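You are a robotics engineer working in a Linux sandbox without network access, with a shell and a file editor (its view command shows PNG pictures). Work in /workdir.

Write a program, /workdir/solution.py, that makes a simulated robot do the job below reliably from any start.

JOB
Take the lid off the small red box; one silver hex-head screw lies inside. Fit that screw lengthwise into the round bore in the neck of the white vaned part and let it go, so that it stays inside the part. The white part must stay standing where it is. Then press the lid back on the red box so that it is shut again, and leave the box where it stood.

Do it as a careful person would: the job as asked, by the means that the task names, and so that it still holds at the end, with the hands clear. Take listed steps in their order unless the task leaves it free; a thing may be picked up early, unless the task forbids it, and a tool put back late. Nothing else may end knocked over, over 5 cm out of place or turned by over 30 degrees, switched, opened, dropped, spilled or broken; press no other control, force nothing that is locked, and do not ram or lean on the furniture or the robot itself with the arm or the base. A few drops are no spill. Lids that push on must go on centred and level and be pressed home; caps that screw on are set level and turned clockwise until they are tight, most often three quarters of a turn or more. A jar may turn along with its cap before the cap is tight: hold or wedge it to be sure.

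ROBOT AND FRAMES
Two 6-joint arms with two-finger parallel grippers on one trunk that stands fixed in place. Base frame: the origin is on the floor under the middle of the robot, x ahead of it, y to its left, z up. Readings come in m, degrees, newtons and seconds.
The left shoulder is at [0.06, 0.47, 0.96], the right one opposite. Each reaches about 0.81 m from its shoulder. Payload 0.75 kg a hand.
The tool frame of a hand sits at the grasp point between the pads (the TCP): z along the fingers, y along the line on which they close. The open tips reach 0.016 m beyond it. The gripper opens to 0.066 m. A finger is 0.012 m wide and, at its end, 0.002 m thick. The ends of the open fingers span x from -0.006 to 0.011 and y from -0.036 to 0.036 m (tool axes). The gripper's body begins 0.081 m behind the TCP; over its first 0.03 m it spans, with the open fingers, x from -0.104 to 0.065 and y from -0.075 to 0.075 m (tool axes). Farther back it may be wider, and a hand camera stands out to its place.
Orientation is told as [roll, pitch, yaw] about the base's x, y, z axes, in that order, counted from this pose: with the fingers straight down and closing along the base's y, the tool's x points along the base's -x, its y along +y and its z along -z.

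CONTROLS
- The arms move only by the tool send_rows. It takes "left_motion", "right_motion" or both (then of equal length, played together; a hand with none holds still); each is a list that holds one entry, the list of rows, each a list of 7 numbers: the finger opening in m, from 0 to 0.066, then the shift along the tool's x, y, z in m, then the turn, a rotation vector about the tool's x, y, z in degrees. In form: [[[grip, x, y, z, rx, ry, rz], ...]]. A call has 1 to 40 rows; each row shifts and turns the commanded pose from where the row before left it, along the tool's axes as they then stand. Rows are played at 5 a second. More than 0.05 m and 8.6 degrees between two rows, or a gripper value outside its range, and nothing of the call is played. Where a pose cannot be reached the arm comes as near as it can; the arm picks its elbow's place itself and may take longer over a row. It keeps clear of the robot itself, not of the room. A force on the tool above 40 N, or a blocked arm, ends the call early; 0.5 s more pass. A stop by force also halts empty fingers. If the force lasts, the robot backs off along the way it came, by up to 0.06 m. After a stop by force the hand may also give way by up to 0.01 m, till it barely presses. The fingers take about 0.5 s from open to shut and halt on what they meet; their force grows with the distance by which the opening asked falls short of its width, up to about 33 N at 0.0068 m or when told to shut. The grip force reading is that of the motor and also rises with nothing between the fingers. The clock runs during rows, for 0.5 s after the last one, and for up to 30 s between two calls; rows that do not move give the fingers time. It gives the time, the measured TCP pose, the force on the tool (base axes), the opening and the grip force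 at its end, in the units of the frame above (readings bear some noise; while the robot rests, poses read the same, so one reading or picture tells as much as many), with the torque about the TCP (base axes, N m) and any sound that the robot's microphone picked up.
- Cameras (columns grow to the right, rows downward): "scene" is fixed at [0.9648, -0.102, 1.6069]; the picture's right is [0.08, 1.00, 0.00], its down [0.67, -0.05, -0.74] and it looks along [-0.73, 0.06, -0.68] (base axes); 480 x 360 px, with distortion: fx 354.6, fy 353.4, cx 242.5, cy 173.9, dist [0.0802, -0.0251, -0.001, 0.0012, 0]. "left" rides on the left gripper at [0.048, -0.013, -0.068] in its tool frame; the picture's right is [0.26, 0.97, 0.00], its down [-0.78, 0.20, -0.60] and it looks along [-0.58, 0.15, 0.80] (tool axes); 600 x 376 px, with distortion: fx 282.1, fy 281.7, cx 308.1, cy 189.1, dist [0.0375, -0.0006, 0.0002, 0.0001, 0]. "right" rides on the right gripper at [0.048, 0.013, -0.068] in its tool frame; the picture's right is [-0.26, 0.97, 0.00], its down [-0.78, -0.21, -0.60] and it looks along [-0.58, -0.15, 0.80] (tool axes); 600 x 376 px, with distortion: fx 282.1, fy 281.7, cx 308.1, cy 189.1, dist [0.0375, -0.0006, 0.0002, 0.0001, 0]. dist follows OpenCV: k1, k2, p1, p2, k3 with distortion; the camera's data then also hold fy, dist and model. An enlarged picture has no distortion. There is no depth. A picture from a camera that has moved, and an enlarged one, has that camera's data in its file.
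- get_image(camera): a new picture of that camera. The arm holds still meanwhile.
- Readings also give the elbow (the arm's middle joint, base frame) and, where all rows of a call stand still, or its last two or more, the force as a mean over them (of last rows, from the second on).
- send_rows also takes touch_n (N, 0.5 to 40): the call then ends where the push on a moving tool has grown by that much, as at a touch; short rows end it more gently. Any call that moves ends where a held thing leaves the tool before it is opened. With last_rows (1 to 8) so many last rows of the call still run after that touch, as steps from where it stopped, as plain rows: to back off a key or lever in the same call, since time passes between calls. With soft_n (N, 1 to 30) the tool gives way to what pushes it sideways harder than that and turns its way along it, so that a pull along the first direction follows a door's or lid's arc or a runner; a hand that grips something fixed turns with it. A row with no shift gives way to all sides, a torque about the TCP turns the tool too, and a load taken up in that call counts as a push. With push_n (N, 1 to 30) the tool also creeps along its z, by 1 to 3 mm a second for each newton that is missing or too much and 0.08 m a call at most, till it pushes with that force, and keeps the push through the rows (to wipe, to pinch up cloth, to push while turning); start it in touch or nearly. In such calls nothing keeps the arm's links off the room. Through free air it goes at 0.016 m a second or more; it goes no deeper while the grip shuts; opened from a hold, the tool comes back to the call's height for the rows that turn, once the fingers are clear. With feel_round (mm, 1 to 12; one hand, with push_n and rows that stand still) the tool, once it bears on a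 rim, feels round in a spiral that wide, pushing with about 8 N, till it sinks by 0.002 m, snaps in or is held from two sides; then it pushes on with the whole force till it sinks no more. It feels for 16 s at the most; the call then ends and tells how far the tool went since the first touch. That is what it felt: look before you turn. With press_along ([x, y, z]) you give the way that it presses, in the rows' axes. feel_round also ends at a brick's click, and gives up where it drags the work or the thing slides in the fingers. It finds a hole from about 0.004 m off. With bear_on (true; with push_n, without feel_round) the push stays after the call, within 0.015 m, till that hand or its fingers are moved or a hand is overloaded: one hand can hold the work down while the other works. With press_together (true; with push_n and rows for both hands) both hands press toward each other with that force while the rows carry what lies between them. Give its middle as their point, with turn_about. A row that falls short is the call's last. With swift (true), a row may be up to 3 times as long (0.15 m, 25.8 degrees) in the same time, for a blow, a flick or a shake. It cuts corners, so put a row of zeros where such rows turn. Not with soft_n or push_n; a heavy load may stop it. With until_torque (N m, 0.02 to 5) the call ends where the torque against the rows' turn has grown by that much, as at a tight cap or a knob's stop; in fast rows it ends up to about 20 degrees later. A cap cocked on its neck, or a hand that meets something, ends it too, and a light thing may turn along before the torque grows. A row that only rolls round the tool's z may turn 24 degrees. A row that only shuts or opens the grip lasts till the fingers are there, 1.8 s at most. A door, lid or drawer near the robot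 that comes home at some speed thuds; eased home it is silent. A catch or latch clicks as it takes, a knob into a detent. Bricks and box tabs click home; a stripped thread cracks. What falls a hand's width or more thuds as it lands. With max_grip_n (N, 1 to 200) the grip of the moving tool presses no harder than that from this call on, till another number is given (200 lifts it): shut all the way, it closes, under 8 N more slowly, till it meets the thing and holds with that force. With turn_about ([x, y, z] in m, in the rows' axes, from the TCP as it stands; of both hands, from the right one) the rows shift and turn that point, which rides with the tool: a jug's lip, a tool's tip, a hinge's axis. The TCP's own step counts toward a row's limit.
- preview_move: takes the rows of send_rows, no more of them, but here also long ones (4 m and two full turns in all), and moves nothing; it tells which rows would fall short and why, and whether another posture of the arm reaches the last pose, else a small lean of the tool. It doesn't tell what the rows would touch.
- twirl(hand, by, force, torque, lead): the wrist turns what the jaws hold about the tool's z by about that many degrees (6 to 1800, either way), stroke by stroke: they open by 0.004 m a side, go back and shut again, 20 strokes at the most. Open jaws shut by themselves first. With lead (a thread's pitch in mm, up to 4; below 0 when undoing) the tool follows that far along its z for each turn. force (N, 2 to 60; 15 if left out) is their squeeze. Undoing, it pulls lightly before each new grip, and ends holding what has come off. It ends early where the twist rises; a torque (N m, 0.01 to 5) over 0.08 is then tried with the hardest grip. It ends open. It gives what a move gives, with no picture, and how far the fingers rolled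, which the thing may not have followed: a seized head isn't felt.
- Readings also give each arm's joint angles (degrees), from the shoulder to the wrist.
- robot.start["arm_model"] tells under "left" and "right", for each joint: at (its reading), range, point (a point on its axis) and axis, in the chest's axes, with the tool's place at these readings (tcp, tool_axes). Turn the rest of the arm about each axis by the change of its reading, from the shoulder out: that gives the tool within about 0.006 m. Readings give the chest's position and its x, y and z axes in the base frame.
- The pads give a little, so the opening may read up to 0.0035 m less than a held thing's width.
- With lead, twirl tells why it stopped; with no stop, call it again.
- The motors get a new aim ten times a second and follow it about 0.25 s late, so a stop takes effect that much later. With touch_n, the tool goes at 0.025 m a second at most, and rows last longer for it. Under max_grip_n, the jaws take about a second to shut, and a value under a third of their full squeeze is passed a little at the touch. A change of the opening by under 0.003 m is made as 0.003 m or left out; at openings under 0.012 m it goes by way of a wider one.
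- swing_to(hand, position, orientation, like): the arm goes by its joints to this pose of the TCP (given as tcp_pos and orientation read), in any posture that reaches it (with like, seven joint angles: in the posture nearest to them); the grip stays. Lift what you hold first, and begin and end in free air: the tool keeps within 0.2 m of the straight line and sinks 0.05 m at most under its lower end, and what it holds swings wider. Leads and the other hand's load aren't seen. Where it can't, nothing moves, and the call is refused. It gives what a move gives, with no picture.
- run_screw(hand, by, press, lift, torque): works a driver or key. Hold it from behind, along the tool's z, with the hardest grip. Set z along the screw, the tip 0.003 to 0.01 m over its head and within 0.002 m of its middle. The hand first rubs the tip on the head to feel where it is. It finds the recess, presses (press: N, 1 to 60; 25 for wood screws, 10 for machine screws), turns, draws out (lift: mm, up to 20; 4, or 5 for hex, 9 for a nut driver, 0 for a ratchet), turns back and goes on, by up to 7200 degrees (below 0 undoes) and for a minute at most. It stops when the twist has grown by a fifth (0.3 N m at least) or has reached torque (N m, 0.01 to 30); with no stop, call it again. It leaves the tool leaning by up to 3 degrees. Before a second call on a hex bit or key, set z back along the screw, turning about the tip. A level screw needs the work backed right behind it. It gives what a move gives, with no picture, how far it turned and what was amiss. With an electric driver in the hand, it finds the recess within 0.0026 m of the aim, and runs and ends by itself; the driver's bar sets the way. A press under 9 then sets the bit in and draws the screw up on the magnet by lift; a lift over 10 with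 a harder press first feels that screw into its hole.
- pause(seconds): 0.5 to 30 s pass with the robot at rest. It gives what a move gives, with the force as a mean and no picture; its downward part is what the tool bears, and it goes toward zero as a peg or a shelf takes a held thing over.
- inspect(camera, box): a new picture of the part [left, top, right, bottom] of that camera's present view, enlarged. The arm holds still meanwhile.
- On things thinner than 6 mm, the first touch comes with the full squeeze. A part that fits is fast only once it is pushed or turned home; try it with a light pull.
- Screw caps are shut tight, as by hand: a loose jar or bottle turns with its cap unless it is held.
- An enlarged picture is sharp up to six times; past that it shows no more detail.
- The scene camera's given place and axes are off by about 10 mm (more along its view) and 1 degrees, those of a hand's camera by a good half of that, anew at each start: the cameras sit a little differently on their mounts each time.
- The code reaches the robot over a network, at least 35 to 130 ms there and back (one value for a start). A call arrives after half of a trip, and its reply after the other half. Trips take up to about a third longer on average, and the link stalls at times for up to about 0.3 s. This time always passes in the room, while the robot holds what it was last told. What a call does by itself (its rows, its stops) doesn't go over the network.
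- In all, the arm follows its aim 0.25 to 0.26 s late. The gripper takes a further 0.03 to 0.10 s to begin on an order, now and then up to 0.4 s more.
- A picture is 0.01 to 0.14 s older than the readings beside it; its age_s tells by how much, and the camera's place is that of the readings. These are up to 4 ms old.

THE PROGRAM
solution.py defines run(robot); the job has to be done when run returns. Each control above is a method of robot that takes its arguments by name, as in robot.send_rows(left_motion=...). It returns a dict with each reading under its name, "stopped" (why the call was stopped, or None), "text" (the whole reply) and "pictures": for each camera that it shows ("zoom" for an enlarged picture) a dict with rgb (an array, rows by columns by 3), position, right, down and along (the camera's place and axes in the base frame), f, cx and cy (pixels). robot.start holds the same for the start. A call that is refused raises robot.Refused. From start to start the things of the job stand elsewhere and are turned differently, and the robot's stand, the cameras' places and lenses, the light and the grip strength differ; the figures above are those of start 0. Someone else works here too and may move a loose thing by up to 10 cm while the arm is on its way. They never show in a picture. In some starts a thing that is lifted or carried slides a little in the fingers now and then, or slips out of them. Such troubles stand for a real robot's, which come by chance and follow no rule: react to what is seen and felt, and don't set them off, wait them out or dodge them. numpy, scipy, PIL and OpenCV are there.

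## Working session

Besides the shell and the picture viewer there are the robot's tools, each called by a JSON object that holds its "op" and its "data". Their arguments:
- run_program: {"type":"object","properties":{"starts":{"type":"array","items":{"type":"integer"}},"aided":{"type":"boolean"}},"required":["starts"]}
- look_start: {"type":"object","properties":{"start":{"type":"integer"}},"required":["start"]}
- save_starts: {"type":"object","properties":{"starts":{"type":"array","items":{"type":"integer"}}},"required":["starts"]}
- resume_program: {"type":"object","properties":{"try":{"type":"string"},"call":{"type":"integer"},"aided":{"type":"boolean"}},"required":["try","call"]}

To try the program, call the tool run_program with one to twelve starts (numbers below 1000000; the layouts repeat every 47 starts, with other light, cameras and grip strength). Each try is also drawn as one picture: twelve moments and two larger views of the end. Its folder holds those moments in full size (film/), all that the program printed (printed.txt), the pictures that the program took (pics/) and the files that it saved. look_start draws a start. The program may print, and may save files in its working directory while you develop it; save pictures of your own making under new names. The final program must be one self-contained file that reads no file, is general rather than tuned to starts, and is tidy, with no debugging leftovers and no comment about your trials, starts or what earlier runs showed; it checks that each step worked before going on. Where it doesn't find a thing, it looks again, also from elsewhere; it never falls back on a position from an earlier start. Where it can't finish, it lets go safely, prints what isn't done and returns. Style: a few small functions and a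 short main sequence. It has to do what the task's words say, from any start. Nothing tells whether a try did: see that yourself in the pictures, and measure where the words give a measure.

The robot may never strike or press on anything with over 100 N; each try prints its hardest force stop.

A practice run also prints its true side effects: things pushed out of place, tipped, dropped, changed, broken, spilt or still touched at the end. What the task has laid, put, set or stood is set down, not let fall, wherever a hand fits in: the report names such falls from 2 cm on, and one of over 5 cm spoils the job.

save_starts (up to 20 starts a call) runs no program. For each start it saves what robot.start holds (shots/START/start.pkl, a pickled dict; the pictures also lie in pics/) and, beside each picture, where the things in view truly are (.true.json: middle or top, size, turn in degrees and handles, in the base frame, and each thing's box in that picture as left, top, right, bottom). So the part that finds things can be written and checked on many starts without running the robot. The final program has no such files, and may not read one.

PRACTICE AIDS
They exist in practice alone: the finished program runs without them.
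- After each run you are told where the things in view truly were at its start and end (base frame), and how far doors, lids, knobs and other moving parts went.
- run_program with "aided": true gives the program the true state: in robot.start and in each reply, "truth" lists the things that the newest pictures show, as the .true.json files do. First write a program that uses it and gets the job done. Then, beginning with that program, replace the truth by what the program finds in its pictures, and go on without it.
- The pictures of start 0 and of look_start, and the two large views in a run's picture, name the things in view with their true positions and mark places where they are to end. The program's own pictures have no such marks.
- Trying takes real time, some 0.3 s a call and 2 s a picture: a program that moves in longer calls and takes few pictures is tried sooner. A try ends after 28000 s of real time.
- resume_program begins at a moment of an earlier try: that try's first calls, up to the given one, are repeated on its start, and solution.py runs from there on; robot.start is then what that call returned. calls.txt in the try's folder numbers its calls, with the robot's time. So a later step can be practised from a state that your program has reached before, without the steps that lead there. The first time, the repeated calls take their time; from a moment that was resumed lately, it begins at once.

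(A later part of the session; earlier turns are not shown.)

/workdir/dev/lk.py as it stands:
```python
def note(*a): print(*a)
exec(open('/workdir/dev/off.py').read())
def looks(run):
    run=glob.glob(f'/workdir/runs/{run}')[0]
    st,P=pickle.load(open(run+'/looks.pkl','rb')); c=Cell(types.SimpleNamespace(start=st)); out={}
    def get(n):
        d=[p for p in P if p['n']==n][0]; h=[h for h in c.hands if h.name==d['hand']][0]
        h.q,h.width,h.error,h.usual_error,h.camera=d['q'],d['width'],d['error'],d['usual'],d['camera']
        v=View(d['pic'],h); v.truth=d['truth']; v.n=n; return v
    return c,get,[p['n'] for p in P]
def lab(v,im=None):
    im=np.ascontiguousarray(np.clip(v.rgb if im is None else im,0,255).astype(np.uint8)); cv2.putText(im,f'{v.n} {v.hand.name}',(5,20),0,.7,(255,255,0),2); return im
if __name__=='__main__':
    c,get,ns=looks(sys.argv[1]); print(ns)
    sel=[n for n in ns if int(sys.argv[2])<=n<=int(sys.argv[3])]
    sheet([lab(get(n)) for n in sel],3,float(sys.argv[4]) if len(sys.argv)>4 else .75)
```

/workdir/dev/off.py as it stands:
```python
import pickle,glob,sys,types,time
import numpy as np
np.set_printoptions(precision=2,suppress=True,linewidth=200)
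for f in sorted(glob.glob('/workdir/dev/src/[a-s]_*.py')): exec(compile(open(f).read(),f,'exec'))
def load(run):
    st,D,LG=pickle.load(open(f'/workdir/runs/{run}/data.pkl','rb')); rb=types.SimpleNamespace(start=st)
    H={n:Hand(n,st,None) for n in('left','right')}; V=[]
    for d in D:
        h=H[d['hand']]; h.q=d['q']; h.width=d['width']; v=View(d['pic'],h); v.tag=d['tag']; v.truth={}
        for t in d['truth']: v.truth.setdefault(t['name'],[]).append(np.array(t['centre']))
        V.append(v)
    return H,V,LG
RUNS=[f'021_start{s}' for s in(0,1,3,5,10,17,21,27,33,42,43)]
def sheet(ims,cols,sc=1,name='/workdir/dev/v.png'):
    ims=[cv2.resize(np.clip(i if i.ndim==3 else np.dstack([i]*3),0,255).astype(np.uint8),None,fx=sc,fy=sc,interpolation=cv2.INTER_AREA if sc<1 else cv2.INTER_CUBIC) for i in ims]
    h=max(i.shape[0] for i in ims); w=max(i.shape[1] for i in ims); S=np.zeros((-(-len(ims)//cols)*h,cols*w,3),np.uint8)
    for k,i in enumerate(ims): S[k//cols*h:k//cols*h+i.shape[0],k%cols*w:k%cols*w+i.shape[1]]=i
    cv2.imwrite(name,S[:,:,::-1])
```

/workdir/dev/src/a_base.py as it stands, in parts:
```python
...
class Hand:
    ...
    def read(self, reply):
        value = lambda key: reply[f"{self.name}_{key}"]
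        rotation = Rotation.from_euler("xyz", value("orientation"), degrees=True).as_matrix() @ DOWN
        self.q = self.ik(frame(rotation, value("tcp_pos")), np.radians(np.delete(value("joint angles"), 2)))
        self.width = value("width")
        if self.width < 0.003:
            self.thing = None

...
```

```bash
cd /workdir && for s in 0 1 2 3 4 5 6; do echo "== $s"; grep -v "streak\|mouth\|pry \|route" runs/095_start$s/printed.txt | cut -c1-200 | tail -45; done | head -230
```

```text
== 0
 71 held lid [-3.7 -0.3  1.4] [ 1.8 -2.4  1.7] [0.3 0.9 8.9]
take_lid_off: the left hand has no clear way
 71      B(433.0 80.0 802.0 y-88 t0) L(431.0 71.0 873.0 y-90 t1) S(433.0 98.0 793.0 y-90 t0) W(367.0 327.0 860.0 y79 t0)
 75 held lid [-2.7 -0.2  0.8] [ 0.3 -2.7  0.1] [0.6 2.1 9.7]
 77   lid laid [ 60. 160.] B(433.0 80.0 802.0 y-88 t0) L(513.0 237.0 790.0 y-93 t0) S(433.0 98.0 793.0 y-90 t0) W(367.0 327.0 860.0 y79 t0)
 81 done take_lid_off B(433.0 80.0 802.0 y-88 t0) L(514.0 237.0 790.0 y-93 t0) S(433.0 98.0 793.0 y-90 t0) W(367.0 327.0 860.0 y79 t0)
 83 screw True [ 1.3 18.3] -2.6 B(433.0 80.0 802.0 y-88 t0) L(514.0 237.0 790.0 y-93 t0) S(433.0 98.0 793.0 y-90 t0) W(367.0 327.0 860.0 y79 t0)
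 90   located box left [0.1 4.4] -0.7 [-0.   0.1  0.3  0.8  1.1  0. ] ('off', array([-9.3,  4.4]))
 97   at screw left 1 [1.3 0.7 0.8] B(433.0 80.0 802.0 y-88 t0) L(514.0 237.0 790.0 y-93 t0) S(434.0 97.0 793.0 y-90 t0) W(367.0 327.0 860.0 y79 t0)
100   gripped screw 0.0083 B(434.0 80.0 802.0 y-90 t0) L(514.0 237.0 790.0 y-93 t0) S(434.0 96.0 793.0 y-92 t1) W(367.0 327.0 860.0 y79 t0)
   TEXT 101 stopped in row 5 (left hand): the held thing left the tool; the commanded pose is now the measured one
fit_screw: stopped in row 5 (left hand): the held thing left the tool; the commanded pose is now the measured one
101      B(437.0 80.0 802.0 y-91 t0) L(514.0 237.0 790.0 y-93 t0) S(458.0 96.0 790.0 y-94 t119) W(367.0 327.0 860.0 y79 t0)
123 screw True [19.9 12. ] 172.8 B(437.0 80.0 802.0 y-91 t0) L(514.0 237.0 790.0 y-93 t0) S(458.0 96.0 790.0 y-94 t119) W(400.0 261.0 860.0 y79 t0)
125   located box left [-8.2  5.9] -0.1 [ 0.  -0.5 -0.1  1.1  0.6 -0.2] ('off', array([-2.2, -3.9]))
132   at screw left 1 [ 3.9 -2.3  8.6] B(444.0 77.0 802.0 y-93 t0) L(514.0 237.0 790.0 y-93 t0) S(464.0 92.0 790.0 y-96 t119) W(400.0 261.0 860.0 y79 t0)
135   gripped screw 0.0085 B(445.0 77.0 802.0 y-93 t0) L(514.0 237.0 790.0 y-93 t0) S(467.0 92.0 790.0 y-92 t119) W(400.0 261.0 860.0 y79 t0)
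   TEXT 136 stopped in row 7 (left hand): the held thing left the tool; the commanded pose is now the measured one
fit_screw: stopped in row 7 (left hand): the held thing left the tool; the commanded pose is now the measured one
136      B(446.0 78.0 802.0 y-94 t0) L(514.0 237.0 790.0 y-93 t0) S(467.0 78.0 790.0 y-89 t119) W(400.0 261.0 860.0 y79 t0)
142 screw True [ 20.3 -12.3] -174.1 B(446.0 78.0 802.0 y-94 t0) L(514.0 237.0 790.0 y-93 t0) S(467.0 78.0 790.0 y-89 t119) W(400.0 261.0 860.0 y79 t0)
145   located box left [28.3  7.3] -1.9 [-0.   0.2  0.   0.4  0.   0.1] ('off', array([-1.7,  0.6]))
152   at screw left -1 [ 2.1 -2.   3.9] B(451.0 75.0 802.0 y-93 t0) L(514.0 237.0 790.0 y-93 t0) S(472.0 76.0 790.0 y-89 t120) W(400.0 261.0 860.0 y79 t0)
155   gripped screw 0.0085 B(450.0 76.0 802.0 y-93 t0) L(514.0 237.0 790.0 y-93 t0) S(472.0 76.0 791.0 y-83 t121) W(400.0 261.0 860.0 y79 t0)
fit_screw: the white part has been moved
160      B(449.0 76.0 802.0 y-93 t0) L(514.0 237.0 790.0 y-93 t0) S(360.0 401.0 1083.0 y-2 t139) W(400.0 261.0 860.0 y79 t0)
170   over bore 0.014 B(449.0 76.0 802.0 y-93 t0) L(514.0 237.0 790.0 y-93 t0) S(409.0 262.0 994.0 y-42 t85) W(400.0 261.0 860.0 y79 t0)
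172   in bore 0.0083 [-0.2  0.4 -0.2] B(449.0 76.0 802.0 y-93 t0) L(514.0 237.0 790.0 y-93 t0) S(407.0 261.0 967.0 y-36 t85) W(400.0 261.0 860.0 y79 t0)
179    bore -0.22 0.37 85.95798 66.832535
179   seen True B(449.0 76.0 802.0 y-93 t0) L(514.0 237.0 790.0 y-93 t0) S(397.0 259.0 835.0 y-113 t86) W(400.0 261.0 860.0 y79 t0)
180 done fit_screw B(449.0 76.0 802.0 y-93 t0) L(514.0 237.0 790.0 y-93 t0) S(397.0 259.0 835.0 y-113 t86) W(400.0 261.0 860.0 y79 t0)
put_lid_on: no hand reaches both the lid and the box
180      B(449.0 76.0 802.0 y-93 t0) L(514.0 237.0 790.0 y-93 t0) S(397.0 259.0 835.0 y-113 t86) W(400.0 261.0 860.0 y79 t0)
put_lid_on: no hand reaches both the lid and the box
182      B(449.0 76.0 802.0 y-93 t0) L(514.0 237.0 790.0 y-93 t0) S(397.0 259.0 835.0 y-113 t86) W(400.0 261.0 860.0 y79 t0)
put_lid_on: no hand reaches both the lid and the box
184      B(449.0 76.0 802.0 y-93 t0) L(514.0 237.0 790.0 y-93 t0) S(397.0 259.0 835.0 y-113 t86) W(400.0 261.0 860.0 y79 t0)
put_lid_on: no hand reaches both the lid and the box
186      B(449.0 76.0 802.0 y-93 t0) L(514.0 237.0 790.0 y-93 t0) S(397.0 259.0 835.0 y-113 t86) W(400.0 261.0 860.0 y79 t0)
put_lid_on: no hand reaches both the lid and the box
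188      B(449.0 76.0 802.0 y-93 t0) L(514.0 237.0 790.0 y-93 t0) S(397.0 259.0 835.0 y-113 t86) W(400.0 261.0 860.0 y79 t0)
put_lid_on: no hand reaches both the lid and the box
190      B(449.0 76.0 802.0 y-93 t0) L(514.0 237.0 790.0 y-93 t0) S(397.0 259.0 835.0 y-113 t86) W(400.0 261.0 860.0 y79 t0)
Not done: put_lid_on
cpu 19 sim 462.5 calls 192
== 1
== 2
171      B(436.0 117.0 802.0 y-90 t0) L(362.0 -5.0 790.0 y-58 t0) S(465.0 252.0 834.0 y-63 t94) W(466.0 252.0 860.0 y-6 t0)
178   located box left [-27.8   4. ] -0.1 [-0.3 -0.   0.2  2.9  1.6  0. ] ('off', array([-9.3, -4.3]))
180   located lid left [10.5  1.9] 1.6 [ 0.1  0.2  0.1 -0.9 -0.1 -0. ] ('off', array([10.2, -0.2]))
185   at handle left [-0.3 -1.4  0.7]
187   gripped lid 0.0488 B(436.0 117.0 802.0 y-90 t0) L(363.0 -6.0 790.0 y-57 t0) S(465.0 252.0 834.0 y-63 t94) W(466.0 252.0 860.0 y-6 t0)
190 held lid [-0.7  0.2 -0.4] [ 0.  -0.3  0.1] [0.1 0.2 0.3]
193   over box [0.2 0.7 5.4] B(436.0 117.0 802.0 y-90 t0) L(430.0 115.0 839.0 y-90 t3) S(465.0 252.0 834.0 y-63 t94) W(466.0 252.0 860.0 y-6 t0)
195   press 5 B(436.0 117.0 802.0 y-90 t0) L(430.0 116.0 835.0 y-90 t0) S(465.0 252.0 834.0 y-63 t94) W(466.0 252.0 860.0 y-6 t0)
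196   press 9 B(436.0 117.0 802.0 y-90 t0) L(430.0 116.0 835.0 y-90 t0) S(465.0 252.0 834.0 y-63 t94) W(466.0 252.0 860.0 y-6 t0)
197   press 13 B(436.0 117.0 802.0 y-90 t0) L(430.0 116.0 835.0 y-90 t0) S(465.0 252.0 834.0 y-63 t94) W(466.0 252.0 860.0 y-6 t0)
198   press 18 B(435.0 117.0 802.0 y-90 t0) L(430.0 116.0 835.0 y-90 t0) S(465.0 252.0 834.0 y-63 t94) W(466.0 252.0 860.0 y-6 t0)
put_lid_on: the lid did not snap on
198      B(435.0 117.0 802.0 y-90 t0) L(430.0 116.0 835.0 y-90 t0) S(465.0 252.0 834.0 y-63 t94) W(466.0 252.0 860.0 y-6 t0)
202 held lid [-0.3  0.1  0.1] [-0.7  3.2 -0.3] [0.2 0.3 0.7]
205   lid laid [-80. 220.] B(435.0 118.0 802.0 y-90 t0) L(351.0 333.0 792.0 y-91 t2) S(465.0 252.0 834.0 y-63 t94) W(466.0 252.0 860.0 y-6 t0)
213   located box left [23.7 -3.2] 0.4 [-0.1  0.1 -0.1 -0.1 -2.1  0. ] ('off', array([15.4, -8.5]))
217   located lid left [10.7 -2.4] -1.6 [ 0.  -0.1 -0.1 -0.1 -0.2  0. ] ('off', array([ 6.4, -2.6]))
222   at handle left [ 0.9 -0.3  1. ]
224   gripped lid 0.0488 B(435.0 118.0 802.0 y-90 t0) L(351.0 332.0 790.0 y-91 t0) S(465.0 252.0 834.0 y-63 t94) W(466.0 252.0 860.0 y-6 t0)
228 held lid [-2.8  1.1  0.6] [-1.7 -1.8 -1.6] [0.2 0.8 3.2]
231   over box [ 0.4 -0.1  6.6] B(435.0 118.0 802.0 y-90 t0) L(440.0 114.0 840.0 y-87 t4) S(465.0 252.0 834.0 y-63 t94) W(466.0 252.0 860.0 y-6 t0)
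233   press 5 B(436.0 116.0 804.0 y-90 t2) L(441.0 111.0 837.0 y-88 t2) S(465.0 252.0 834.0 y-63 t94) W(466.0 252.0 860.0 y-6 t0)
234   press 9 B(436.0 116.0 804.0 y-90 t2) L(441.0 111.0 836.0 y-88 t2) S(465.0 252.0 834.0 y-63 t94) W(466.0 252.0 860.0 y-6 t0)
235   press 13 B(436.0 116.0 803.0 y-90 t1) L(441.0 111.0 836.0 y-88 t2) S(465.0 252.0 834.0 y-63 t94) W(466.0 252.0 860.0 y-6 t0)
236   press 18 B(436.0 116.0 803.0 y-90 t1) L(441.0 112.0 836.0 y-88 t2) S(465.0 252.0 834.0 y-63 t94) W(466.0 252.0 860.0 y-6 t0)
put_lid_on: the lid did not snap on
236      B(436.0 116.0 803.0 y-90 t1) L(441.0 112.0 836.0 y-88 t2) S(465.0 252.0 834.0 y-63 t94) W(466.0 252.0 860.0 y-6 t0)
240 held lid [-1.6  0.8  0.6] [-1.7 -3.6 -1.5] [0.2 1.2 4.5]
243   lid laid [-100.  220.] B(436.0 117.0 802.0 y-90 t0) L(345.0 330.0 794.0 y-87 t4) S(465.0 252.0 834.0 y-63 t94) W(466.0 252.0 860.0 y-6 t0)
251   located box left [-29.9   2.6] -0.1 [-0.3  0.   0.1  3.7  2.5  0. ] ('off', array([-15.5,  -5. ]))
256   located lid left [ 1.2 -1.8] 1.4 [ 0.  -0.1 -0.1 -0.2 -0.  -0. ] ('off', array([ 5.7, -1.4]))
261   at handle left [ 0.9 -0.9  0.9]
263   gripped lid 0.0488 B(436.0 117.0 802.0 y-90 t0) L(346.0 328.0 790.0 y-87 t0) S(465.0 252.0 834.0 y-63 t94) W(466.0 252.0 860.0 y-6 t0)
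267 held lid [-0.4  0.2 -0.6] [-0.   0.4  0.2] [0.1 0.2 0.3]
270   over box [ 1.  -0.5  8. ] B(436.0 116.0 802.0 y-90 t0) L(429.0 113.0 843.0 y-91 t5) S(465.0 252.0 834.0 y-63 t94) W(466.0 252.0 860.0 y-6 t0)
272   press 5 B(436.0 116.0 802.0 y-90 t0) L(429.0 111.0 836.0 y-90 t3) S(465.0 252.0 834.0 y-63 t94) W(466.0 252.0 860.0 y-6 t0)
273   press 9 B(435.0 116.0 802.0 y-89 t0) L(429.0 111.0 835.0 y-90 t0) S(465.0 252.0 834.0 y-63 t94) W(466.0 252.0 860.0 y-6 t0)
274   press 13 B(435.0 116.0 802.0 y-89 t0) L(429.0 111.0 835.0 y-90 t0) S(465.0 252.0 834.0 y-63 t94) W(466.0 252.0 860.0 y-6 t0)
275   press 18 B(435.0 116.0 802.0 y-89 t0) L(429.0 111.0 835.0 y-90 t0) S(465.0 252.0 834.0 y-63 t94) W(466.0 252.0 860.0 y-6 t0)
put_lid_on: the lid did not snap on
275      B(435.0 116.0 802.0 y-89 t0) L(429.0 111.0 835.0 y-90 t0) S(465.0 252.0 834.0 y-63 t94) W(466.0 252.0 860.0 y-6 t0)
279 held lid [-1.4  0.   0.6] [-0.1  3.7  0.5] [0.2 0.4 6.7]
281   lid laid [120.  20.] B(435.0 116.0 802.0 y-89 t0) L(550.0 135.0 794.0 y-90 t4) S(465.0 252.0 834.0 y-63 t94) W(466.0 252.0 860.0 y-6 t0)
Not done: put_lid_on
cpu 28 sim 678.6 calls 286
== 3
 46 calibrated 10 1.51 [-1.6 -0.2 -0.4  4.2  0.9 -2. ] [-1.4 -1.   1.   0.5 -0.8 -2.2]
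 46 done survey B(480.0 -289.0 802.0 y-90 t0) L(480.0 -289.0 835.0 y-90 t0) W(512.0 6.0 860.0 y-34 t0)
 46 carry right [-30.  90.] 20
 48   located box right [-6.9  1.3] -0.5 [-0.1 -0.   0.2  0.9  0.8 -0. ] ('off', array([-2.6, -7.1]))
 53   at handle right [0.7 0.4 1.5]
 55   gripped lid 0.049 B(481.0 -287.0 802.0 y-90 t0) L(481.0 -287.0 835.0 y-90 t0) W(512.0 6.0 860.0 y-34 t0)
 62 plan right [ 64.4  58.4  60.9 -88.5  19.3 134.1]
 66   located box right [5.7 4.2] 0.0 [0.1 0.  0.1 0.5 0.2 0.1] ('off', array([ 3.1, -7.2]))
 70   at handle right [2.4 1.3 2.4]
 72   gripped lid 0.049 B(462.0 -194.0 803.0 y-70 t0) L(462.0 -194.0 836.0 y-70 t0) W(512.0 6.0 860.0 y-34 t0)
 78   located box left [ 2.4 -0.9] -0.1 [-0.  -0.3  0.3  0.4  1.8 -0. ] ('off', array([ -0.6, -10.1]))
   TEXT 87 heard: pop
 91   lifted B(467.0 -204.0 802.0 y-72 t0) L(462.0 -195.0 864.0 y-69 t0) W(512.0 6.0 860.0 y-34 t0)
 95 held lid [ 2.3  0.  -1.1] [-0.1  0.4  0.2] [0.1 0.1 0.2]
 97   lid laid [ 120. -100.] B(467.0 -204.0 802.0 y-72 t0) L(584.0 -295.0 790.0 y-99 t0) W(512.0 6.0 860.0 y-34 t0)
100 done take_lid_off B(467.0 -204.0 802.0 y-72 t0) L(585.0 -295.0 790.0 y-99 t0) W(512.0 6.0 860.0 y-34 t0)
102 screw True [0.8 5.2] 0.6 B(467.0 -204.0 802.0 y-72 t0) L(585.0 -295.0 790.0 y-99 t0) S(465.0 -198.0 793.0 y-71 t0) W(512.0 6.0 860.0 y-34 t0)
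109   located box right [ 4.3 -1.1] 0.5 [ 0.   0.2  0.  -0.4 -0.   0. ] ('off', array([  6.5, -11.1]))
116   at screw right 1 [ 0.5 -0.3  0.4] B(468.0 -203.0 802.0 y-71 t0) L(585.0 -295.0 790.0 y-99 t0) S(466.0 -197.0 793.0 y-70 t0) W(512.0 6.0 860.0 y-34 t0)
119   gripped screw 0.0086 B(471.0 -202.0 802.0 y-72 t0) L(585.0 -295.0 790.0 y-99 t0) S(467.0 -197.0 793.0 y-72 t1) W(512.0 6.0 860.0 y-34 t0)
127   over bore 0.022 B(471.0 -203.0 802.0 y-72 t0) L(585.0 -295.0 790.0 y-99 t0) S(515.0 10.0 983.0 y145 t90) W(512.0 6.0 860.0 y-34 t0)
129   in bore 0.0086 [-0.6 -1.3 -0.7] B(471.0 -203.0 802.0 y-72 t0) L(585.0 -295.0 790.0 y-99 t0) S(513.0 8.0 949.0 y137 t91) W(512.0 6.0 860.0 y-34 t0)
fit_screw: the right hand does not reach
134      B(471.0 -203.0 802.0 y-72 t0) L(585.0 -295.0 790.0 y-99 t0) S(504.0 -3.0 919.0 y-29 t89) W(512.0 6.0 860.0 y-34 t0)
fit_screw: the left hand does not reach
161      B(471.0 -203.0 802.0 y-72 t0) L~(585.0 -295.0 790.0 y-99 t0) S~(504.0 -3.0 919.0 y-29 t89) W(512.0 6.0 860.0 y-34 t0)
165 screw True [9.8 3.9] -34.6 B(471.0 -203.0 802.0 y-72 t0) L(585.0 -295.0 790.0 y-99 t0) S~(504.0 -3.0 919.0 y-29 t89) W(512.0 6.0 860.0 y-34 t0)
170   located box right [ 0.2 -2.9] 0.3 [ 0.  -0.   0.2 -0.1  0.9 -0. ] ('off', array([  0.3, -11.5]))
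177   at screw right -1 [2.7 1.  2.8] B(472.0 -202.0 802.0 y-71 t0) L(585.0 -295.0 790.0 y-99 t0) S~(504.0 -3.0 919.0 y-29 t89) W(512.0 6.0 860.0 y-34 t0)
180   gripped screw 0.0 B(473.0 -202.0 802.0 y-71 t0) L(585.0 -295.0 790.0 y-99 t0) S~(504.0 -3.0 919.0 y-29 t89) W(512.0 6.0 860.0 y-34 t0)
fit_screw: the fingers missed the screw
180      B(473.0 -202.0 802.0 y-71 t0) L(585.0 -295.0 790.0 y-99 t0) S~(504.0 -3.0 919.0 y-29 t89) W(512.0 6.0 860.0 y-34 t0)
fit_screw: the left hand does not reach
211      B(473.0 -202.0 802.0 y-71 t0) L~(585.0 -295.0 790.0 y-99 t0) S~(504.0 -3.0 919.0 y-29 t89) W(512.0 6.0 860.0 y-34 t0)
fit_screw: the left hand does not reach
235      B(473.0 -202.0 802.0 y-71 t0) L~(585.0 -295.0 790.0 y-99 t0) S~(504.0 -3.0 919.0 y-29 t89) W(512.0 6.0 860.0 y-34 t0)
239 screw True [13.7  9. ] -34.7 B(473.0 -202.0 802.0 y-71 t0) L(585.0 -295.0 790.0 y-99 t0) S~(504.0 -3.0 919.0 y-29 t89) W(512.0 6.0 860.0 y-34 t0)
244   located box right [-1.5  2.3] -0.4 [ 0.  -0.   0.1  0.5  0.7  0.2] ('off', array([ 0.7, -7.1]))
251   at screw right -1 [1.6 1.4 2.3] B(476.0 -200.0 802.0 y-71 t0) L(585.0 -295.0 790.0 y-99 t0) S~(504.0 -3.0 919.0 y-29 t89) W(512.0 6.0 860.0 y-34 t0)
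254   gripped screw 0.0 B(477.0 -200.0 802.0 y-71 t0) L(585.0 -295.0 790.0 y-99 t0) S~(504.0 -3.0 919.0 y-29 t89) W(512.0 6.0 860.0 y-34 t0)
fit_screw: the fingers missed the screw
254      B(477.0 -200.0 802.0 y-71 t0) L(585.0 -295.0 790.0 y-99 t0) S~(504.0 -3.0 919.0 y-29 t89) W(512.0 6.0 860.0 y-34 t0)
Not done: fit_screw
cpu 29 sim 624.1 calls 261
== 4
181   located box right [-2.1  1.4] 0.6 [-0.  -0.2  0.   0.9  0.3 -0. ] ('off', array([-2.2,  4.4]))
186   at handle right [0.6 0.  1.1]
188   gripped lid 0.049 B(439.0 -54.0 803.0 y-90 t0) L(439.0 -54.0 835.0 y-90 t0) W(486.0 240.0 860.0 y27 t0)
193   located box left [ 3.9 -1.4] -0.4 [ 0.1 -0.1  0.1 -0.2  0.6 -0.1] ('off', array([-0.3,  2.1]))
   TEXT 202 heard: pop
206   lifted B(447.0 -67.0 802.0 y-91 t0) L(440.0 -55.0 867.0 y-90 t1) W(486.0 240.0 860.0 y27 t0)
210 held lid [ 0.5  0.2 -0.5] [ 0.3 -0.   0.6] [0.1 0.2 0.3]
212   lid laid [  -0. -160.] B(447.0 -67.0 802.0 y-91 t0) L(440.0 -216.0 790.0 y-90 t1) W(486.0 240.0 860.0 y27 t0)
215 done take_lid_off B(447.0 -67.0 802.0 y-91 t0) L(440.0 -216.0 790.0 y-90 t0) W(486.0 240.0 860.0 y27 t0)
217 screw True [-1.   2.4] -1.2 B(447.0 -67.0 802.0 y-91 t0) L(440.0 -216.0 790.0 y-90 t0) S(447.0 -63.0 793.0 y-90 t0) W(486.0 240.0 860.0 y27 t0)
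223   located box left [18.  -0.8] 1.1 [-0.1  0.1 -0.1 -0.4 -0.2 -0.2] ('off', array([2.4, 3.1]))
230   at screw left 1 [ 0.4 -1.6  1.3] B(447.0 -70.0 802.0 y-91 t0) L(440.0 -216.0 790.0 y-90 t0) S(446.0 -66.0 793.0 y-90 t0) W(486.0 240.0 860.0 y27 t0)
233   gripped screw 0.0083 B(441.0 -69.0 802.0 y-90 t0) L(440.0 -216.0 790.0 y-90 t0) S(445.0 -66.0 793.0 y-94 t0) W(486.0 240.0 860.0 y27 t0)
241   over bore 0.014 B(441.0 -69.0 802.0 y-90 t0) L(440.0 -216.0 790.0 y-90 t0) S(484.0 241.0 978.0 y61 t91) W(486.0 240.0 860.0 y27 t0)
243   in bore 0.0083 [-0.1  0.3 -1.3] B(441.0 -69.0 802.0 y-90 t0) L(440.0 -216.0 790.0 y-90 t0) S(486.0 242.0 952.0 y55 t91) W(486.0 240.0 860.0 y27 t0)
250    bore 0.16 0.66 74.03439 44.19319
250   seen True B(441.0 -69.0 802.0 y-90 t0) L(440.0 -216.0 790.0 y-90 t0) S(485.0 246.0 835.0 y99 t82) W(486.0 240.0 860.0 y27 t0)
252 done fit_screw B(441.0 -69.0 802.0 y-90 t0) L(440.0 -216.0 790.0 y-90 t0) S(485.0 246.0 835.0 y99 t82) W(486.0 240.0 860.0 y27 t0)
254   located box right [-36.2   0.1] -0.3 [-0.2 -0.3 -0.   4.8  3.6  0. ] ('off', array([-27.7,   5.2]))
put_lid_on: the box is not where it was
254      B(441.0 -69.0 802.0 y-90 t0) L(440.0 -216.0 790.0 y-90 t0) S(485.0 246.0 835.0 y99 t82) W(486.0 240.0 860.0 y27 t0)
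259   located box right [37.  -0.8] 0.1 [-0.1 -0.1 -0.3 -0.6 -0.9  0. ] ('off', array([9.2, 4.4]))
put_lid_on: the box is not where it was
259      B(441.0 -69.0 802.0 y-90 t0) L(440.0 -216.0 790.0 y-90 t0) S(485.0 246.0 835.0 y99 t82) W(486.0 240.0 860.0 y27 t0)
264   located box right [-35.6   0.3] -0.0 [-0.3 -0.3  0.1  4.6  3.4  0. ] ('off', array([-26.4,   4.7]))
put_lid_on: the box is not where it was
264      B(441.0 -69.0 802.0 y-90 t0) L(440.0 -216.0 790.0 y-90 t0) S(485.0 246.0 835.0 y99 t82) W(486.0 240.0 860.0 y27 t0)
269   located box right [36.1  0.2] -0.0 [-0.1 -0.  -0.3 -0.6 -1.  -0. ] ('off', array([9.7, 4.9]))
put_lid_on: the box is not where it was
269      B(441.0 -69.0 802.0 y-90 t0) L(440.0 -216.0 790.0 y-90 t0) S(485.0 246.0 835.0 y99 t82) W(486.0 240.0 860.0 y27 t0)
274   located box right [-35.1  -0.5] 0.0 [-0.3 -0.3  0.1  4.4  3.4  0. ] ('off', array([-25.4,   4.4]))
put_lid_on: the box is not where it was
274      B(441.0 -69.0 802.0 y-90 t0) L(440.0 -216.0 790.0 y-90 t0) S(485.0 246.0 835.0 y99 t82) W(486.0 240.0 860.0 y27 t0)
279   located box right [33.3  1.4] 0.0 [-0.  -0.1 -0.3 -0.4 -0.8 -0. ] ('off', array([8. , 5.8]))
281   located lid right [ 3.6 -1.8] 0.8 [ 0.1 -0.3 -0.1 -0.3  0.2  0. ] ('off', array([3.3, 2.3]))
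286   at handle right [0.5 1.1 0.4]
288   gripped lid 0.049 B(441.0 -69.0 802.0 y-90 t0) L(441.0 -216.0 790.0 y-90 t0) S(485.0 246.0 835.0 y99 t82) W(486.0 240.0 860.0 y27 t0)
291 held lid [-0.9  0.3 -4. ] [-0.5  0.3  0. ] [0.1 0.1 0.2]
294   over box [-0.4 -0.3  6.7] B(441.0 -69.0 802.0 y-90 t0) L(443.0 -69.0 841.0 y-91 t1) S(485.0 246.0 835.0 y99 t82) W(486.0 240.0 860.0 y27 t0)
   TEXT 296 heard: snap
296   press 5 B(442.0 -69.0 802.0 y-91 t0) L(442.0 -69.0 835.0 y-91 t0) S(485.0 246.0 835.0 y99 t82) W(486.0 240.0 860.0 y27 t0)
299 done put_lid_on B(442.0 -69.0 802.0 y-91 t0) L(442.0 -69.0 835.0 y-91 t0) S(485.0 246.0 835.0 y99 t82) W(486.0 240.0 860.0 y27 t0)
301   located box right [-21.6   0.6] -0.5 [-0.3 -0.4  0.1  3.5  1.7  0. ] ('off', array([-14.7,   6.4]))
301 done put_box_back B(442.0 -69.0 802.0 y-91 t0) L(442.0 -69.0 835.0 y-91 t0) S(485.0 246.0 835.0 y99 t82) W(486.0 240.0 860.0 y27 t0)
cpu 20 sim 652.7 calls 302
== 5
   TEXT 74 heard: pop
 78   lifted B(438.0 125.0 802.0 y-89 t0) L(432.0 115.0 866.0 y-90 t0) S(437.0 142.0 793.0 y-89 t0) W(420.0 259.0 860.0 y60 t0)
 82 held lid [ 1.   0.2 -0.8] [-0.4  0.9 -0.3] [0.1 0.2 0.4]
 84   lid laid [ -80. -160.] B(438.0 125.0 802.0 y-89 t0) L(343.0 -43.0 791.0 y-90 t1) S(437.0 142.0 793.0 y-89 t0) W(420.0 259.0 860.0 y60 t0)
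 87 done take_lid_off B(438.0 125.0 802.0 y-89 t0) L(343.0 -43.0 790.0 y-90 t0) S(437.0 142.0 793.0 y-89 t0) W(420.0 259.0 860.0 y60 t0)
 89 screw True [-1.7 16.2] 179.2 B(438.0 125.0 802.0 y-89 t0) L(343.0 -43.0 790.0 y-90 t0) S(437.0 142.0 793.0 y-89 t0) W(420.0 259.0 860.0 y60 t0)
 94   located box left [19.9  7.8] -2.0 [-0.  -0.2  0.1  0.5  0.8 -0.1] ('off', array([4.5, 9.7]))
101   at screw left 1 [ 1.1 -0.8  0.7] B(439.0 124.0 802.0 y-89 t0) L(343.0 -43.0 790.0 y-90 t0) S(438.0 141.0 793.0 y-89 t0) W(420.0 259.0 860.0 y60 t0)
104   gripped screw 0.0085 B(433.0 124.0 802.0 y-90 t0) L(343.0 -43.0 790.0 y-90 t0) S(435.0 141.0 793.0 y-90 t0) W(420.0 259.0 860.0 y60 t0)
113   over bore 0.022 B(433.0 124.0 802.0 y-90 t0) L(343.0 -43.0 790.0 y-90 t0) S(417.0 260.0 976.0 y-63 t90) W(420.0 259.0 860.0 y60 t0)
115   in bore 0.0085 [ 0.2 -0.4 -1.9] B(433.0 124.0 802.0 y-90 t0) L(343.0 -43.0 790.0 y-90 t0) S(418.0 259.0 943.0 y-77 t90) W(420.0 259.0 860.0 y60 t0)
125    bore -0.84 0.33 71.66603 64.4546
125   seen False B(433.0 124.0 802.0 y-90 t0) L(343.0 -43.0 790.0 y-90 t0) S(418.0 256.0 834.0 y-142 t94) W(420.0 259.0 860.0 y60 t0)
126 done fit_screw B(433.0 124.0 802.0 y-90 t0) L~(343.0 -43.0 790.0 y-90 t0) S(418.0 256.0 834.0 y-142 t94) W(420.0 259.0 860.0 y60 t0)
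130   located box left [-36.4  -6. ] 1.1 [-0.2 -0.3 -0.   6.1  5.   0. ] ('off', array([-26.9,   4.7]))
put_lid_on: the box is not where it was
130      B(433.0 124.0 802.0 y-90 t0) L(343.0 -43.0 790.0 y-90 t0) S(418.0 256.0 834.0 y-142 t94) W(420.0 259.0 860.0 y60 t0)
137   located box left [38.8  9.4] -2.4 [-0.  -0.4 -0.  -0.4  0.6  0. ] ('off', array([11.9, 14.1]))
put_lid_on: the box is not where it was
137      B(433.0 124.0 802.0 y-90 t0) L(343.0 -43.0 790.0 y-90 t0) S(418.0 256.0 834.0 y-142 t94) W(420.0 259.0 860.0 y60 t0)
144   located box left [-36.3  -8.6] 2.2 [-0.2 -0.3 -0.   5.5  4.8  0. ] ('off', array([-24.5,   5.5]))
put_lid_on: the box is not where it was
144      B(433.0 124.0 802.0 y-90 t0) L(343.0 -43.0 790.0 y-90 t0) S(418.0 256.0 834.0 y-142 t94) W(420.0 259.0 860.0 y60 t0)
151   located box left [37.1  8.8] -2.0 [-0.1 -0.4 -0.  -0.5  0.5  0. ] ('off', array([12.6, 14.4]))
put_lid_on: the box is not where it was
151      B(433.0 124.0 802.0 y-90 t0) L(343.0 -43.0 790.0 y-90 t0) S(418.0 256.0 834.0 y-142 t94) W(420.0 259.0 860.0 y60 t0)
158   located box left [-36.6  -7.9] 2.0 [-0.2 -0.3  0.   5.4  4.7  0. ] ('off', array([-23.9,   6.5]))
put_lid_on: the box is not where it was
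158      B(433.0 124.0 802.0 y-90 t0) L(343.0 -43.0 790.0 y-90 t0) S(418.0 256.0 834.0 y-142 t94) W(420.0 259.0 860.0 y60 t0)
166   located box left [33.4 10.3] -2.2 [-0.1 -0.5 -0.1 -0.3  1.4  0. ] ('off', array([ 9.4, 16.8]))
168   located lid left [ 2.7 -0.6] -0.2 [ 0.1 -0.  -0.  -0.3 -0.  -0. ] ('off', array([15.9,  5.8]))
172   at handle left [-0.1 -0.1  0.7]
174   gripped lid 0.0488 B(433.0 124.0 802.0 y-90 t0) L(343.0 -44.0 791.0 y-90 t0) S(418.0 256.0 834.0 y-142 t94) W(420.0 259.0 860.0 y60 t0)
177 held lid [-2.5  1.1  0.2] [-1.8 -1.1 -1.5] [0.4 0.7 1.6]
180   over box [ 0.3 -0.5  6.5] B(433.0 125.0 802.0 y-90 t0) L(437.0 125.0 836.0 y-88 t1) S(418.0 256.0 834.0 y-142 t94) W(420.0 259.0 860.0 y60 t0)
182   press 5 B(434.0 123.0 802.0 y-90 t0) L(438.0 123.0 835.0 y-89 t0) S(418.0 256.0 834.0 y-142 t94) W(420.0 259.0 860.0 y60 t0)
183   press 9 B(434.0 123.0 802.0 y-90 t0) L(438.0 123.0 835.0 y-89 t0) S(418.0 256.0 834.0 y-142 t94) W(420.0 259.0 860.0 y60 t0)
184   press 13 B(434.0 123.0 802.0 y-90 t0) L(438.0 123.0 835.0 y-89 t0) S(418.0 256.0 834.0 y-142 t94) W(420.0 259.0 860.0 y60 t0)
185   press 18 B(434.0 123.0 802.0 y-90 t0) L(438.0 123.0 835.0 y-89 t0) S(418.0 256.0 834.0 y-142 t94) W(420.0 259.0 860.0 y60 t0)
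put_lid_on: the lid did not snap on
185      B(434.0 123.0 802.0 y-90 t0) L(438.0 123.0 835.0 y-89 t0) S(418.0 256.0 834.0 y-142 t94) W(420.0 259.0 860.0 y60 t0)
189 held lid [-3.4  2.1  1.7] [-3.7 -2.6 -3.1] [0.7 1.7 3.9]
191   lid laid [ -80. -120.] B(434.0 124.0 802.0 y-90 t0) L(359.0 6.0 793.0 y-55 t3) S(418.0 256.0 834.0 y-142 t94) W(420.0 259.0 860.0 y60 t0)
Not done: put_lid_on
cpu 17 sim 482.7 calls 195grep: runs/095_start1/printed.txt: No such file or directory
```

```bash
cd /workdir && cat runs/096_start3/printed.txt | cut -c1-200; python3 -c "
import cv2,glob,numpy as np
fs=sorted(glob.glob('runs/096_start3/pics/*.png'))
ims=[cv2.imread(f) for f in fs]
S=np.vstack([np.hstack(ims[:3]),np.hstack(ims[3:6])]); cv2.imwrite('dev/v.png',S)"
```

```text
[[-1.0, -0.0, -0.01], [-0.0, 1.0, -0.0], [0.01, -0.0, -1.0]] [ 308.5 -357.9 1175.7]
  2 0.013 0.0157 [506.8  -0.3 962.3] B(471.0 -203.0 802.0 y-72 t0) L(585.0 -295.0 790.0 y-99 t0) S(508.0 9.0 943.0 y-179 t83) W(512.0 6.0 860.0 y-34 t0)
  4 0.016 0.0157 [508.1  -0.7 964.2] B(471.0 -203.0 802.0 y-72 t0) L(585.0 -295.0 790.0 y-99 t0) S~(515.0 8.0 835.0 y-28 t89) W(512.0 6.0 860.0 y-34 t0)
  6 0.019 0.0186 [508.1  -0.7 964.3] B(471.0 -203.0 802.0 y-72 t0) L(585.0 -295.0 790.0 y-99 t0) S~(515.0 8.0 835.0 y-28 t89) W(512.0 6.0 860.0 y-34 t0)
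  8 0.022 0.0218 [508.1  -0.7 964.3] B(471.0 -203.0 802.0 y-72 t0) L(585.0 -295.0 790.0 y-99 t0) S~(515.0 8.0 835.0 y-28 t89) W(512.0 6.0 860.0 y-34 t0)
 10 0.026 0.0256 [508.1  -0.7 964.3] B(471.0 -203.0 802.0 y-72 t0) L(585.0 -295.0 790.0 y-99 t0) S~(515.0 8.0 835.0 y-28 t89) W(512.0 6.0 860.0 y-34 t0)
   TEXT 11 right hand out of reach, approached as far as the arm can: row 8 (row 8: joint 2 at its end (1 is at the shoulder); short by 0.023 m and 6.0 degrees)
Traceback (most recent call last):
  File "solution.py", line 1421, in run
    h.move(shifted(h.pose, 0.03 * Z)); snapshot(cell, h); note(state())
    ~~~~~~^^^^^^^^^^^^^^^^^^^^^^^^^^^
  File "solution.py", line 225, in move
    self.play(path)
    ~~~~~~~~~^^^^^^
  File "solution.py", line 215, in play
    raise Trouble(f"the {self.name} arm fell short of its way")
<run_path>.Trouble: the right arm fell short of its way
```

View /workdir/dev/v.png

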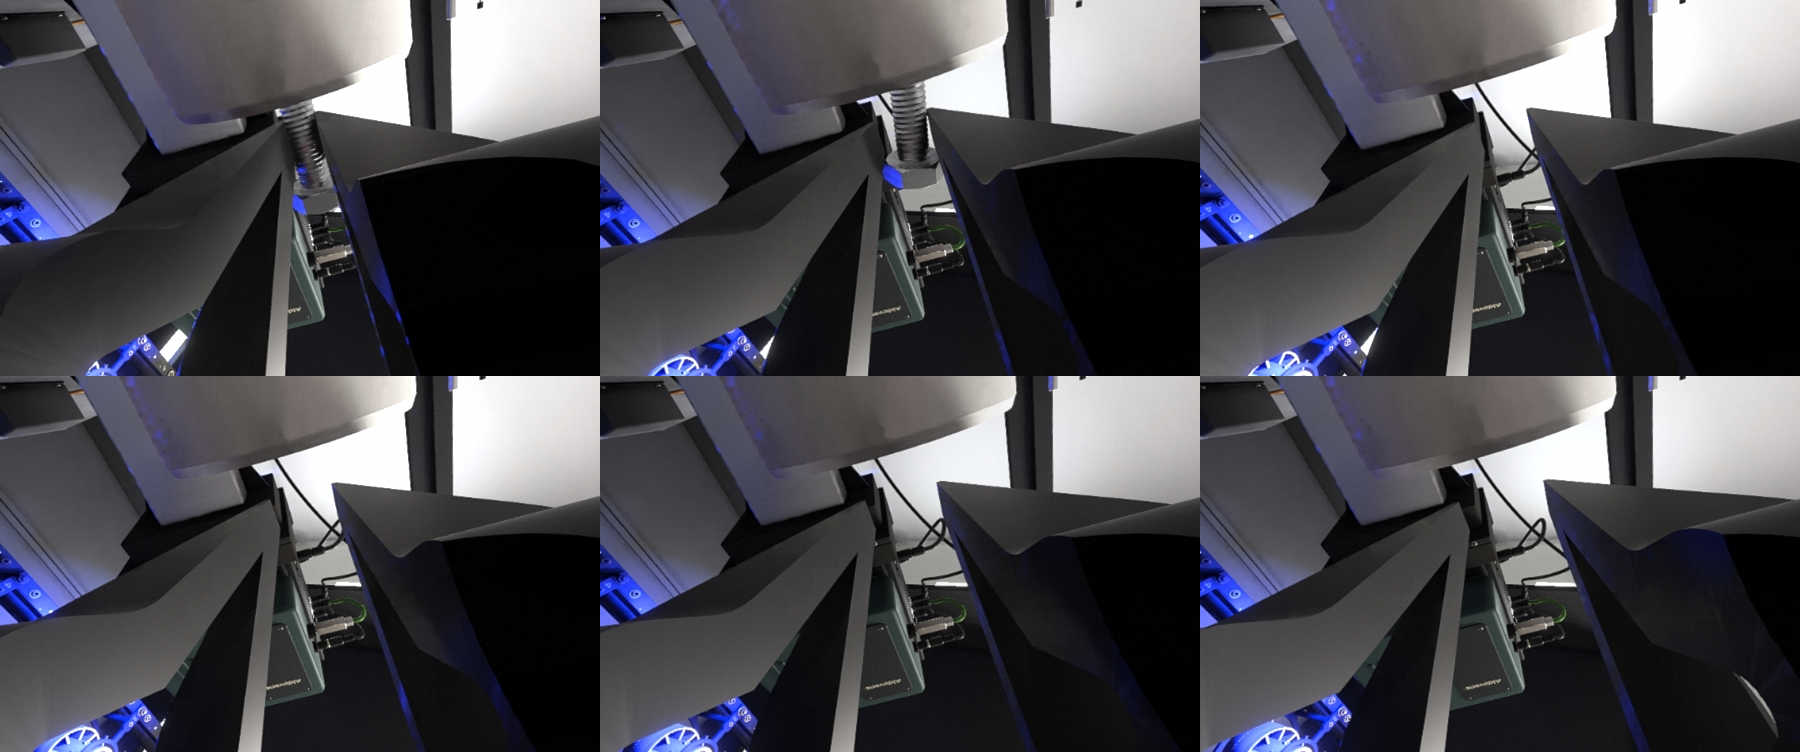

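```bash
cd /workdir && grep -h -B6 "^ *[0-9]* screw " runs/09[2-5]_start*/printed.txt | grep "streak\|screw " | cut -c1-60 | awk '/streak/{ if ($3>0.04) print "   ",$0; next} {print}' | head -60; python3 dev/lk.py 095_start3 100 100 >/dev/null; cat > /tmp/a.py <<'E'
exec(open('/workdir/dev/lk.py').read().split("if __name__")[0])
ims=[]
for run,ns in (('095_start3',(102,165,239)),('095_start0',(83,123,142))):
    c,get,al=looks(run); print(al)
    ims+=[lab(get(n)) for n in ns]
sheet(ims,3,1)
E
python3 /tmp/a.py
```

```text
     89    streak 0.0534 0.0008 89
     89    streak 0.06 0.0086 773
     89    streak 0.0438 0.0151 542
 89 screw [-0.6 12.6] -2.8 B(357.0 -118.0 802.0 y-88 t0) L(3
     83    streak 0.0594 0.0081 690
 83 screw True [ 1.3 18.3] -2.6 B(433.0 80.0 802.0 y-88 t0) 
    115    streak 0.3689 0.1772 3560
    123    streak 0.0502 0.014 218
123 screw True [19.9 12. ] 172.8 B(437.0 80.0 802.0 y-91 t0)
135   gripped screw 0.0085 B(445.0 77.0 802.0 y-93 t0) L(514
    142    streak 0.0703 0.0138 1188
142 screw True [ 20.3 -12.3] -174.1 B(446.0 78.0 802.0 y-94 
     83    streak 0.0576 0.0083 717
 83 screw True [ 0.4 19.1] -3.2 B(435.0 119.0 802.0 y-90 t0)
    102    streak 0.0559 0.0083 756
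102 screw True [0.8 5.2] 0.6 B(467.0 -204.0 802.0 y-72 t0) L
    165    streak 0.0583 0.0123 1274
165 screw True [9.8 3.9] -34.6 B(471.0 -203.0 802.0 y-72 t0)
    239    streak 0.0459 0.0127 1097
239 screw True [13.7  9. ] -34.7 B(473.0 -202.0 802.0 y-71 t
    217    streak 0.0571 0.0086 789
217 screw True [-1.   2.4] -1.2 B(447.0 -67.0 802.0 y-91 t0)
     89    streak 0.0575 0.0065 650
 89 screw True [-1.7 16.2] 179.2 B(438.0 125.0 802.0 y-89 t0
     85    streak 0.0578 0.0083 779
     85    streak 0.0571 0.0024 230
 85 screw True [-0.3 15.6] -1.7 B(436.0 -17.0 802.0 y-91 t0)
    109    streak 0.0575 0.008 695
    109    streak 0.0472 0.0019 163
109 screw True [9.5 1.3] 5.1 B(429.0 -17.0 802.0 y-91 t0) L(
[4, 6, 8, 11, 13, 15, 18, 21, 24, 27, 30, 34, 37, 39, 42, 45, 48, 64, 66, 75, 78, 95, 102, 105, 107, 109, 122, 124, 141, 143, 145, 149, 151, 153, 156, 158, 160, 165, 168, 170, 191, 193, 195, 199, 201, 203, 206, 208, 210, 215, 217, 220, 223, 225, 227, 230, 232, 234, 239, 242, 244]
[4, 6, 8, 11, 13, 15, 18, 21, 24, 27, 30, 33, 35, 38, 40, 43, 46, 56, 71, 75, 83, 85, 87, 90, 110, 112, 115, 118, 120, 122, 125, 142, 145, 158, 160, 165, 167, 179]Traceback (most recent call last):
  File "/workdir/dev/lk.py", line 16, in <module>
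    sheet([lab(get(n)) for n in sel],3,float(sys.argv[4]) if len(sys.argv)>4 else .75)
    ~~~~~^^^^^^^^^^^^^^^^^^^^^^^^^^^^^^^^^^^^^^^^^^^^^^^^^^^^^^^^^^^^^^^^^^^^^^^^^^^^^
  File "<string>", line 16, in sheet
ValueError: max() iterable argument is empty
Traceback (most recent call last):
  File "/tmp/a.py", line 5, in <module>
    ims+=[lab(get(n)) for n in ns]
              ~~~^^^
  File "<string>", line 7, in get
IndexError: list index out of range
```

View /workdir/dev/v.png

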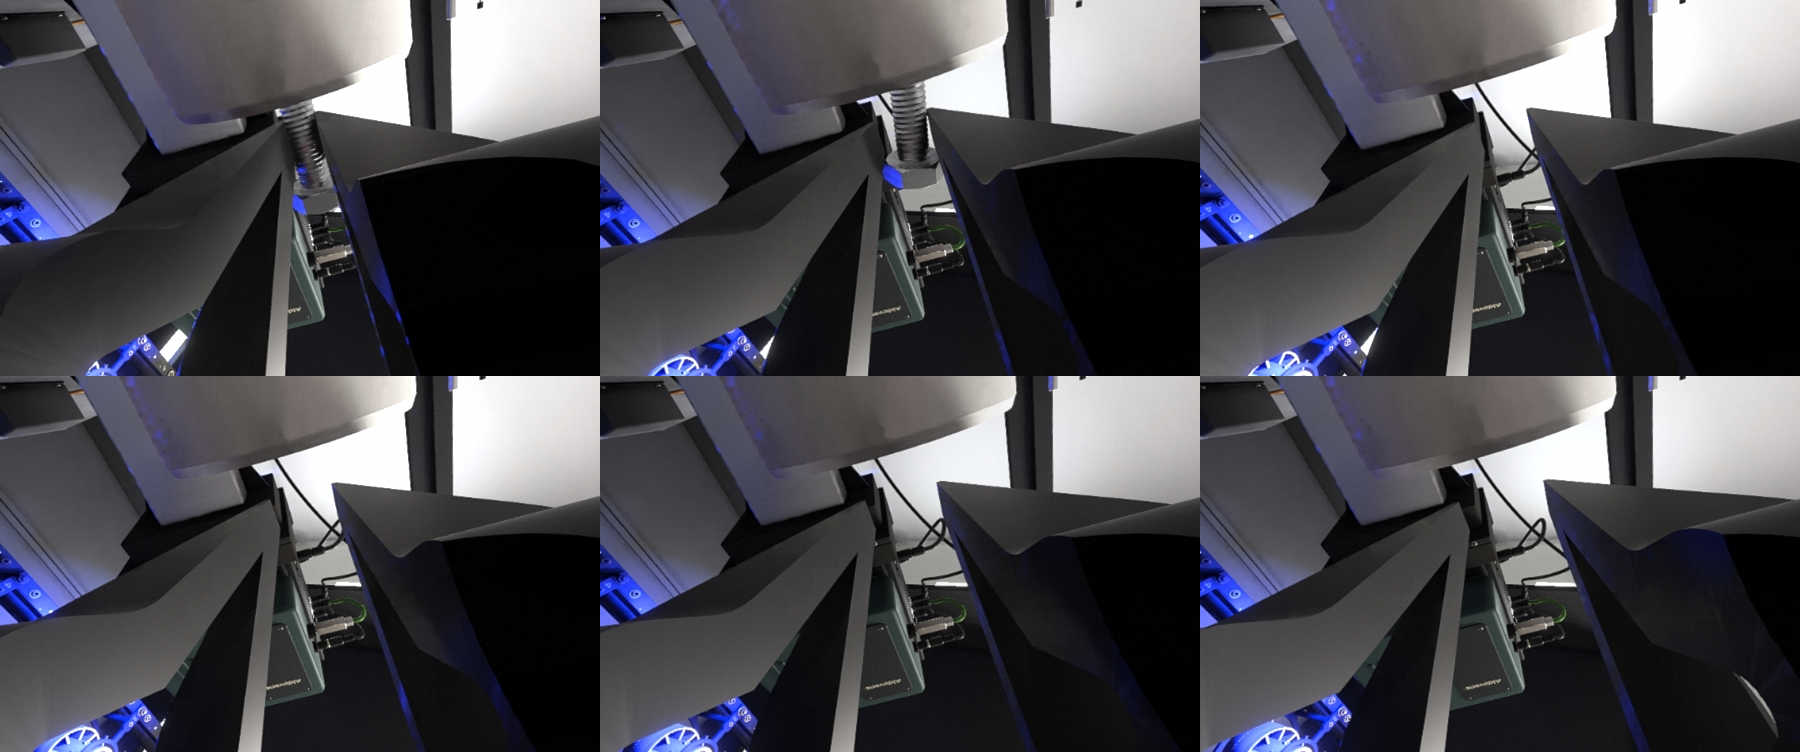

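```bash
cd /workdir && sed -i 's/(83,123,142)/(83,122,142)/' /tmp/a.py && python3 /tmp/a.py >/dev/null
```

```text
(no output)
```

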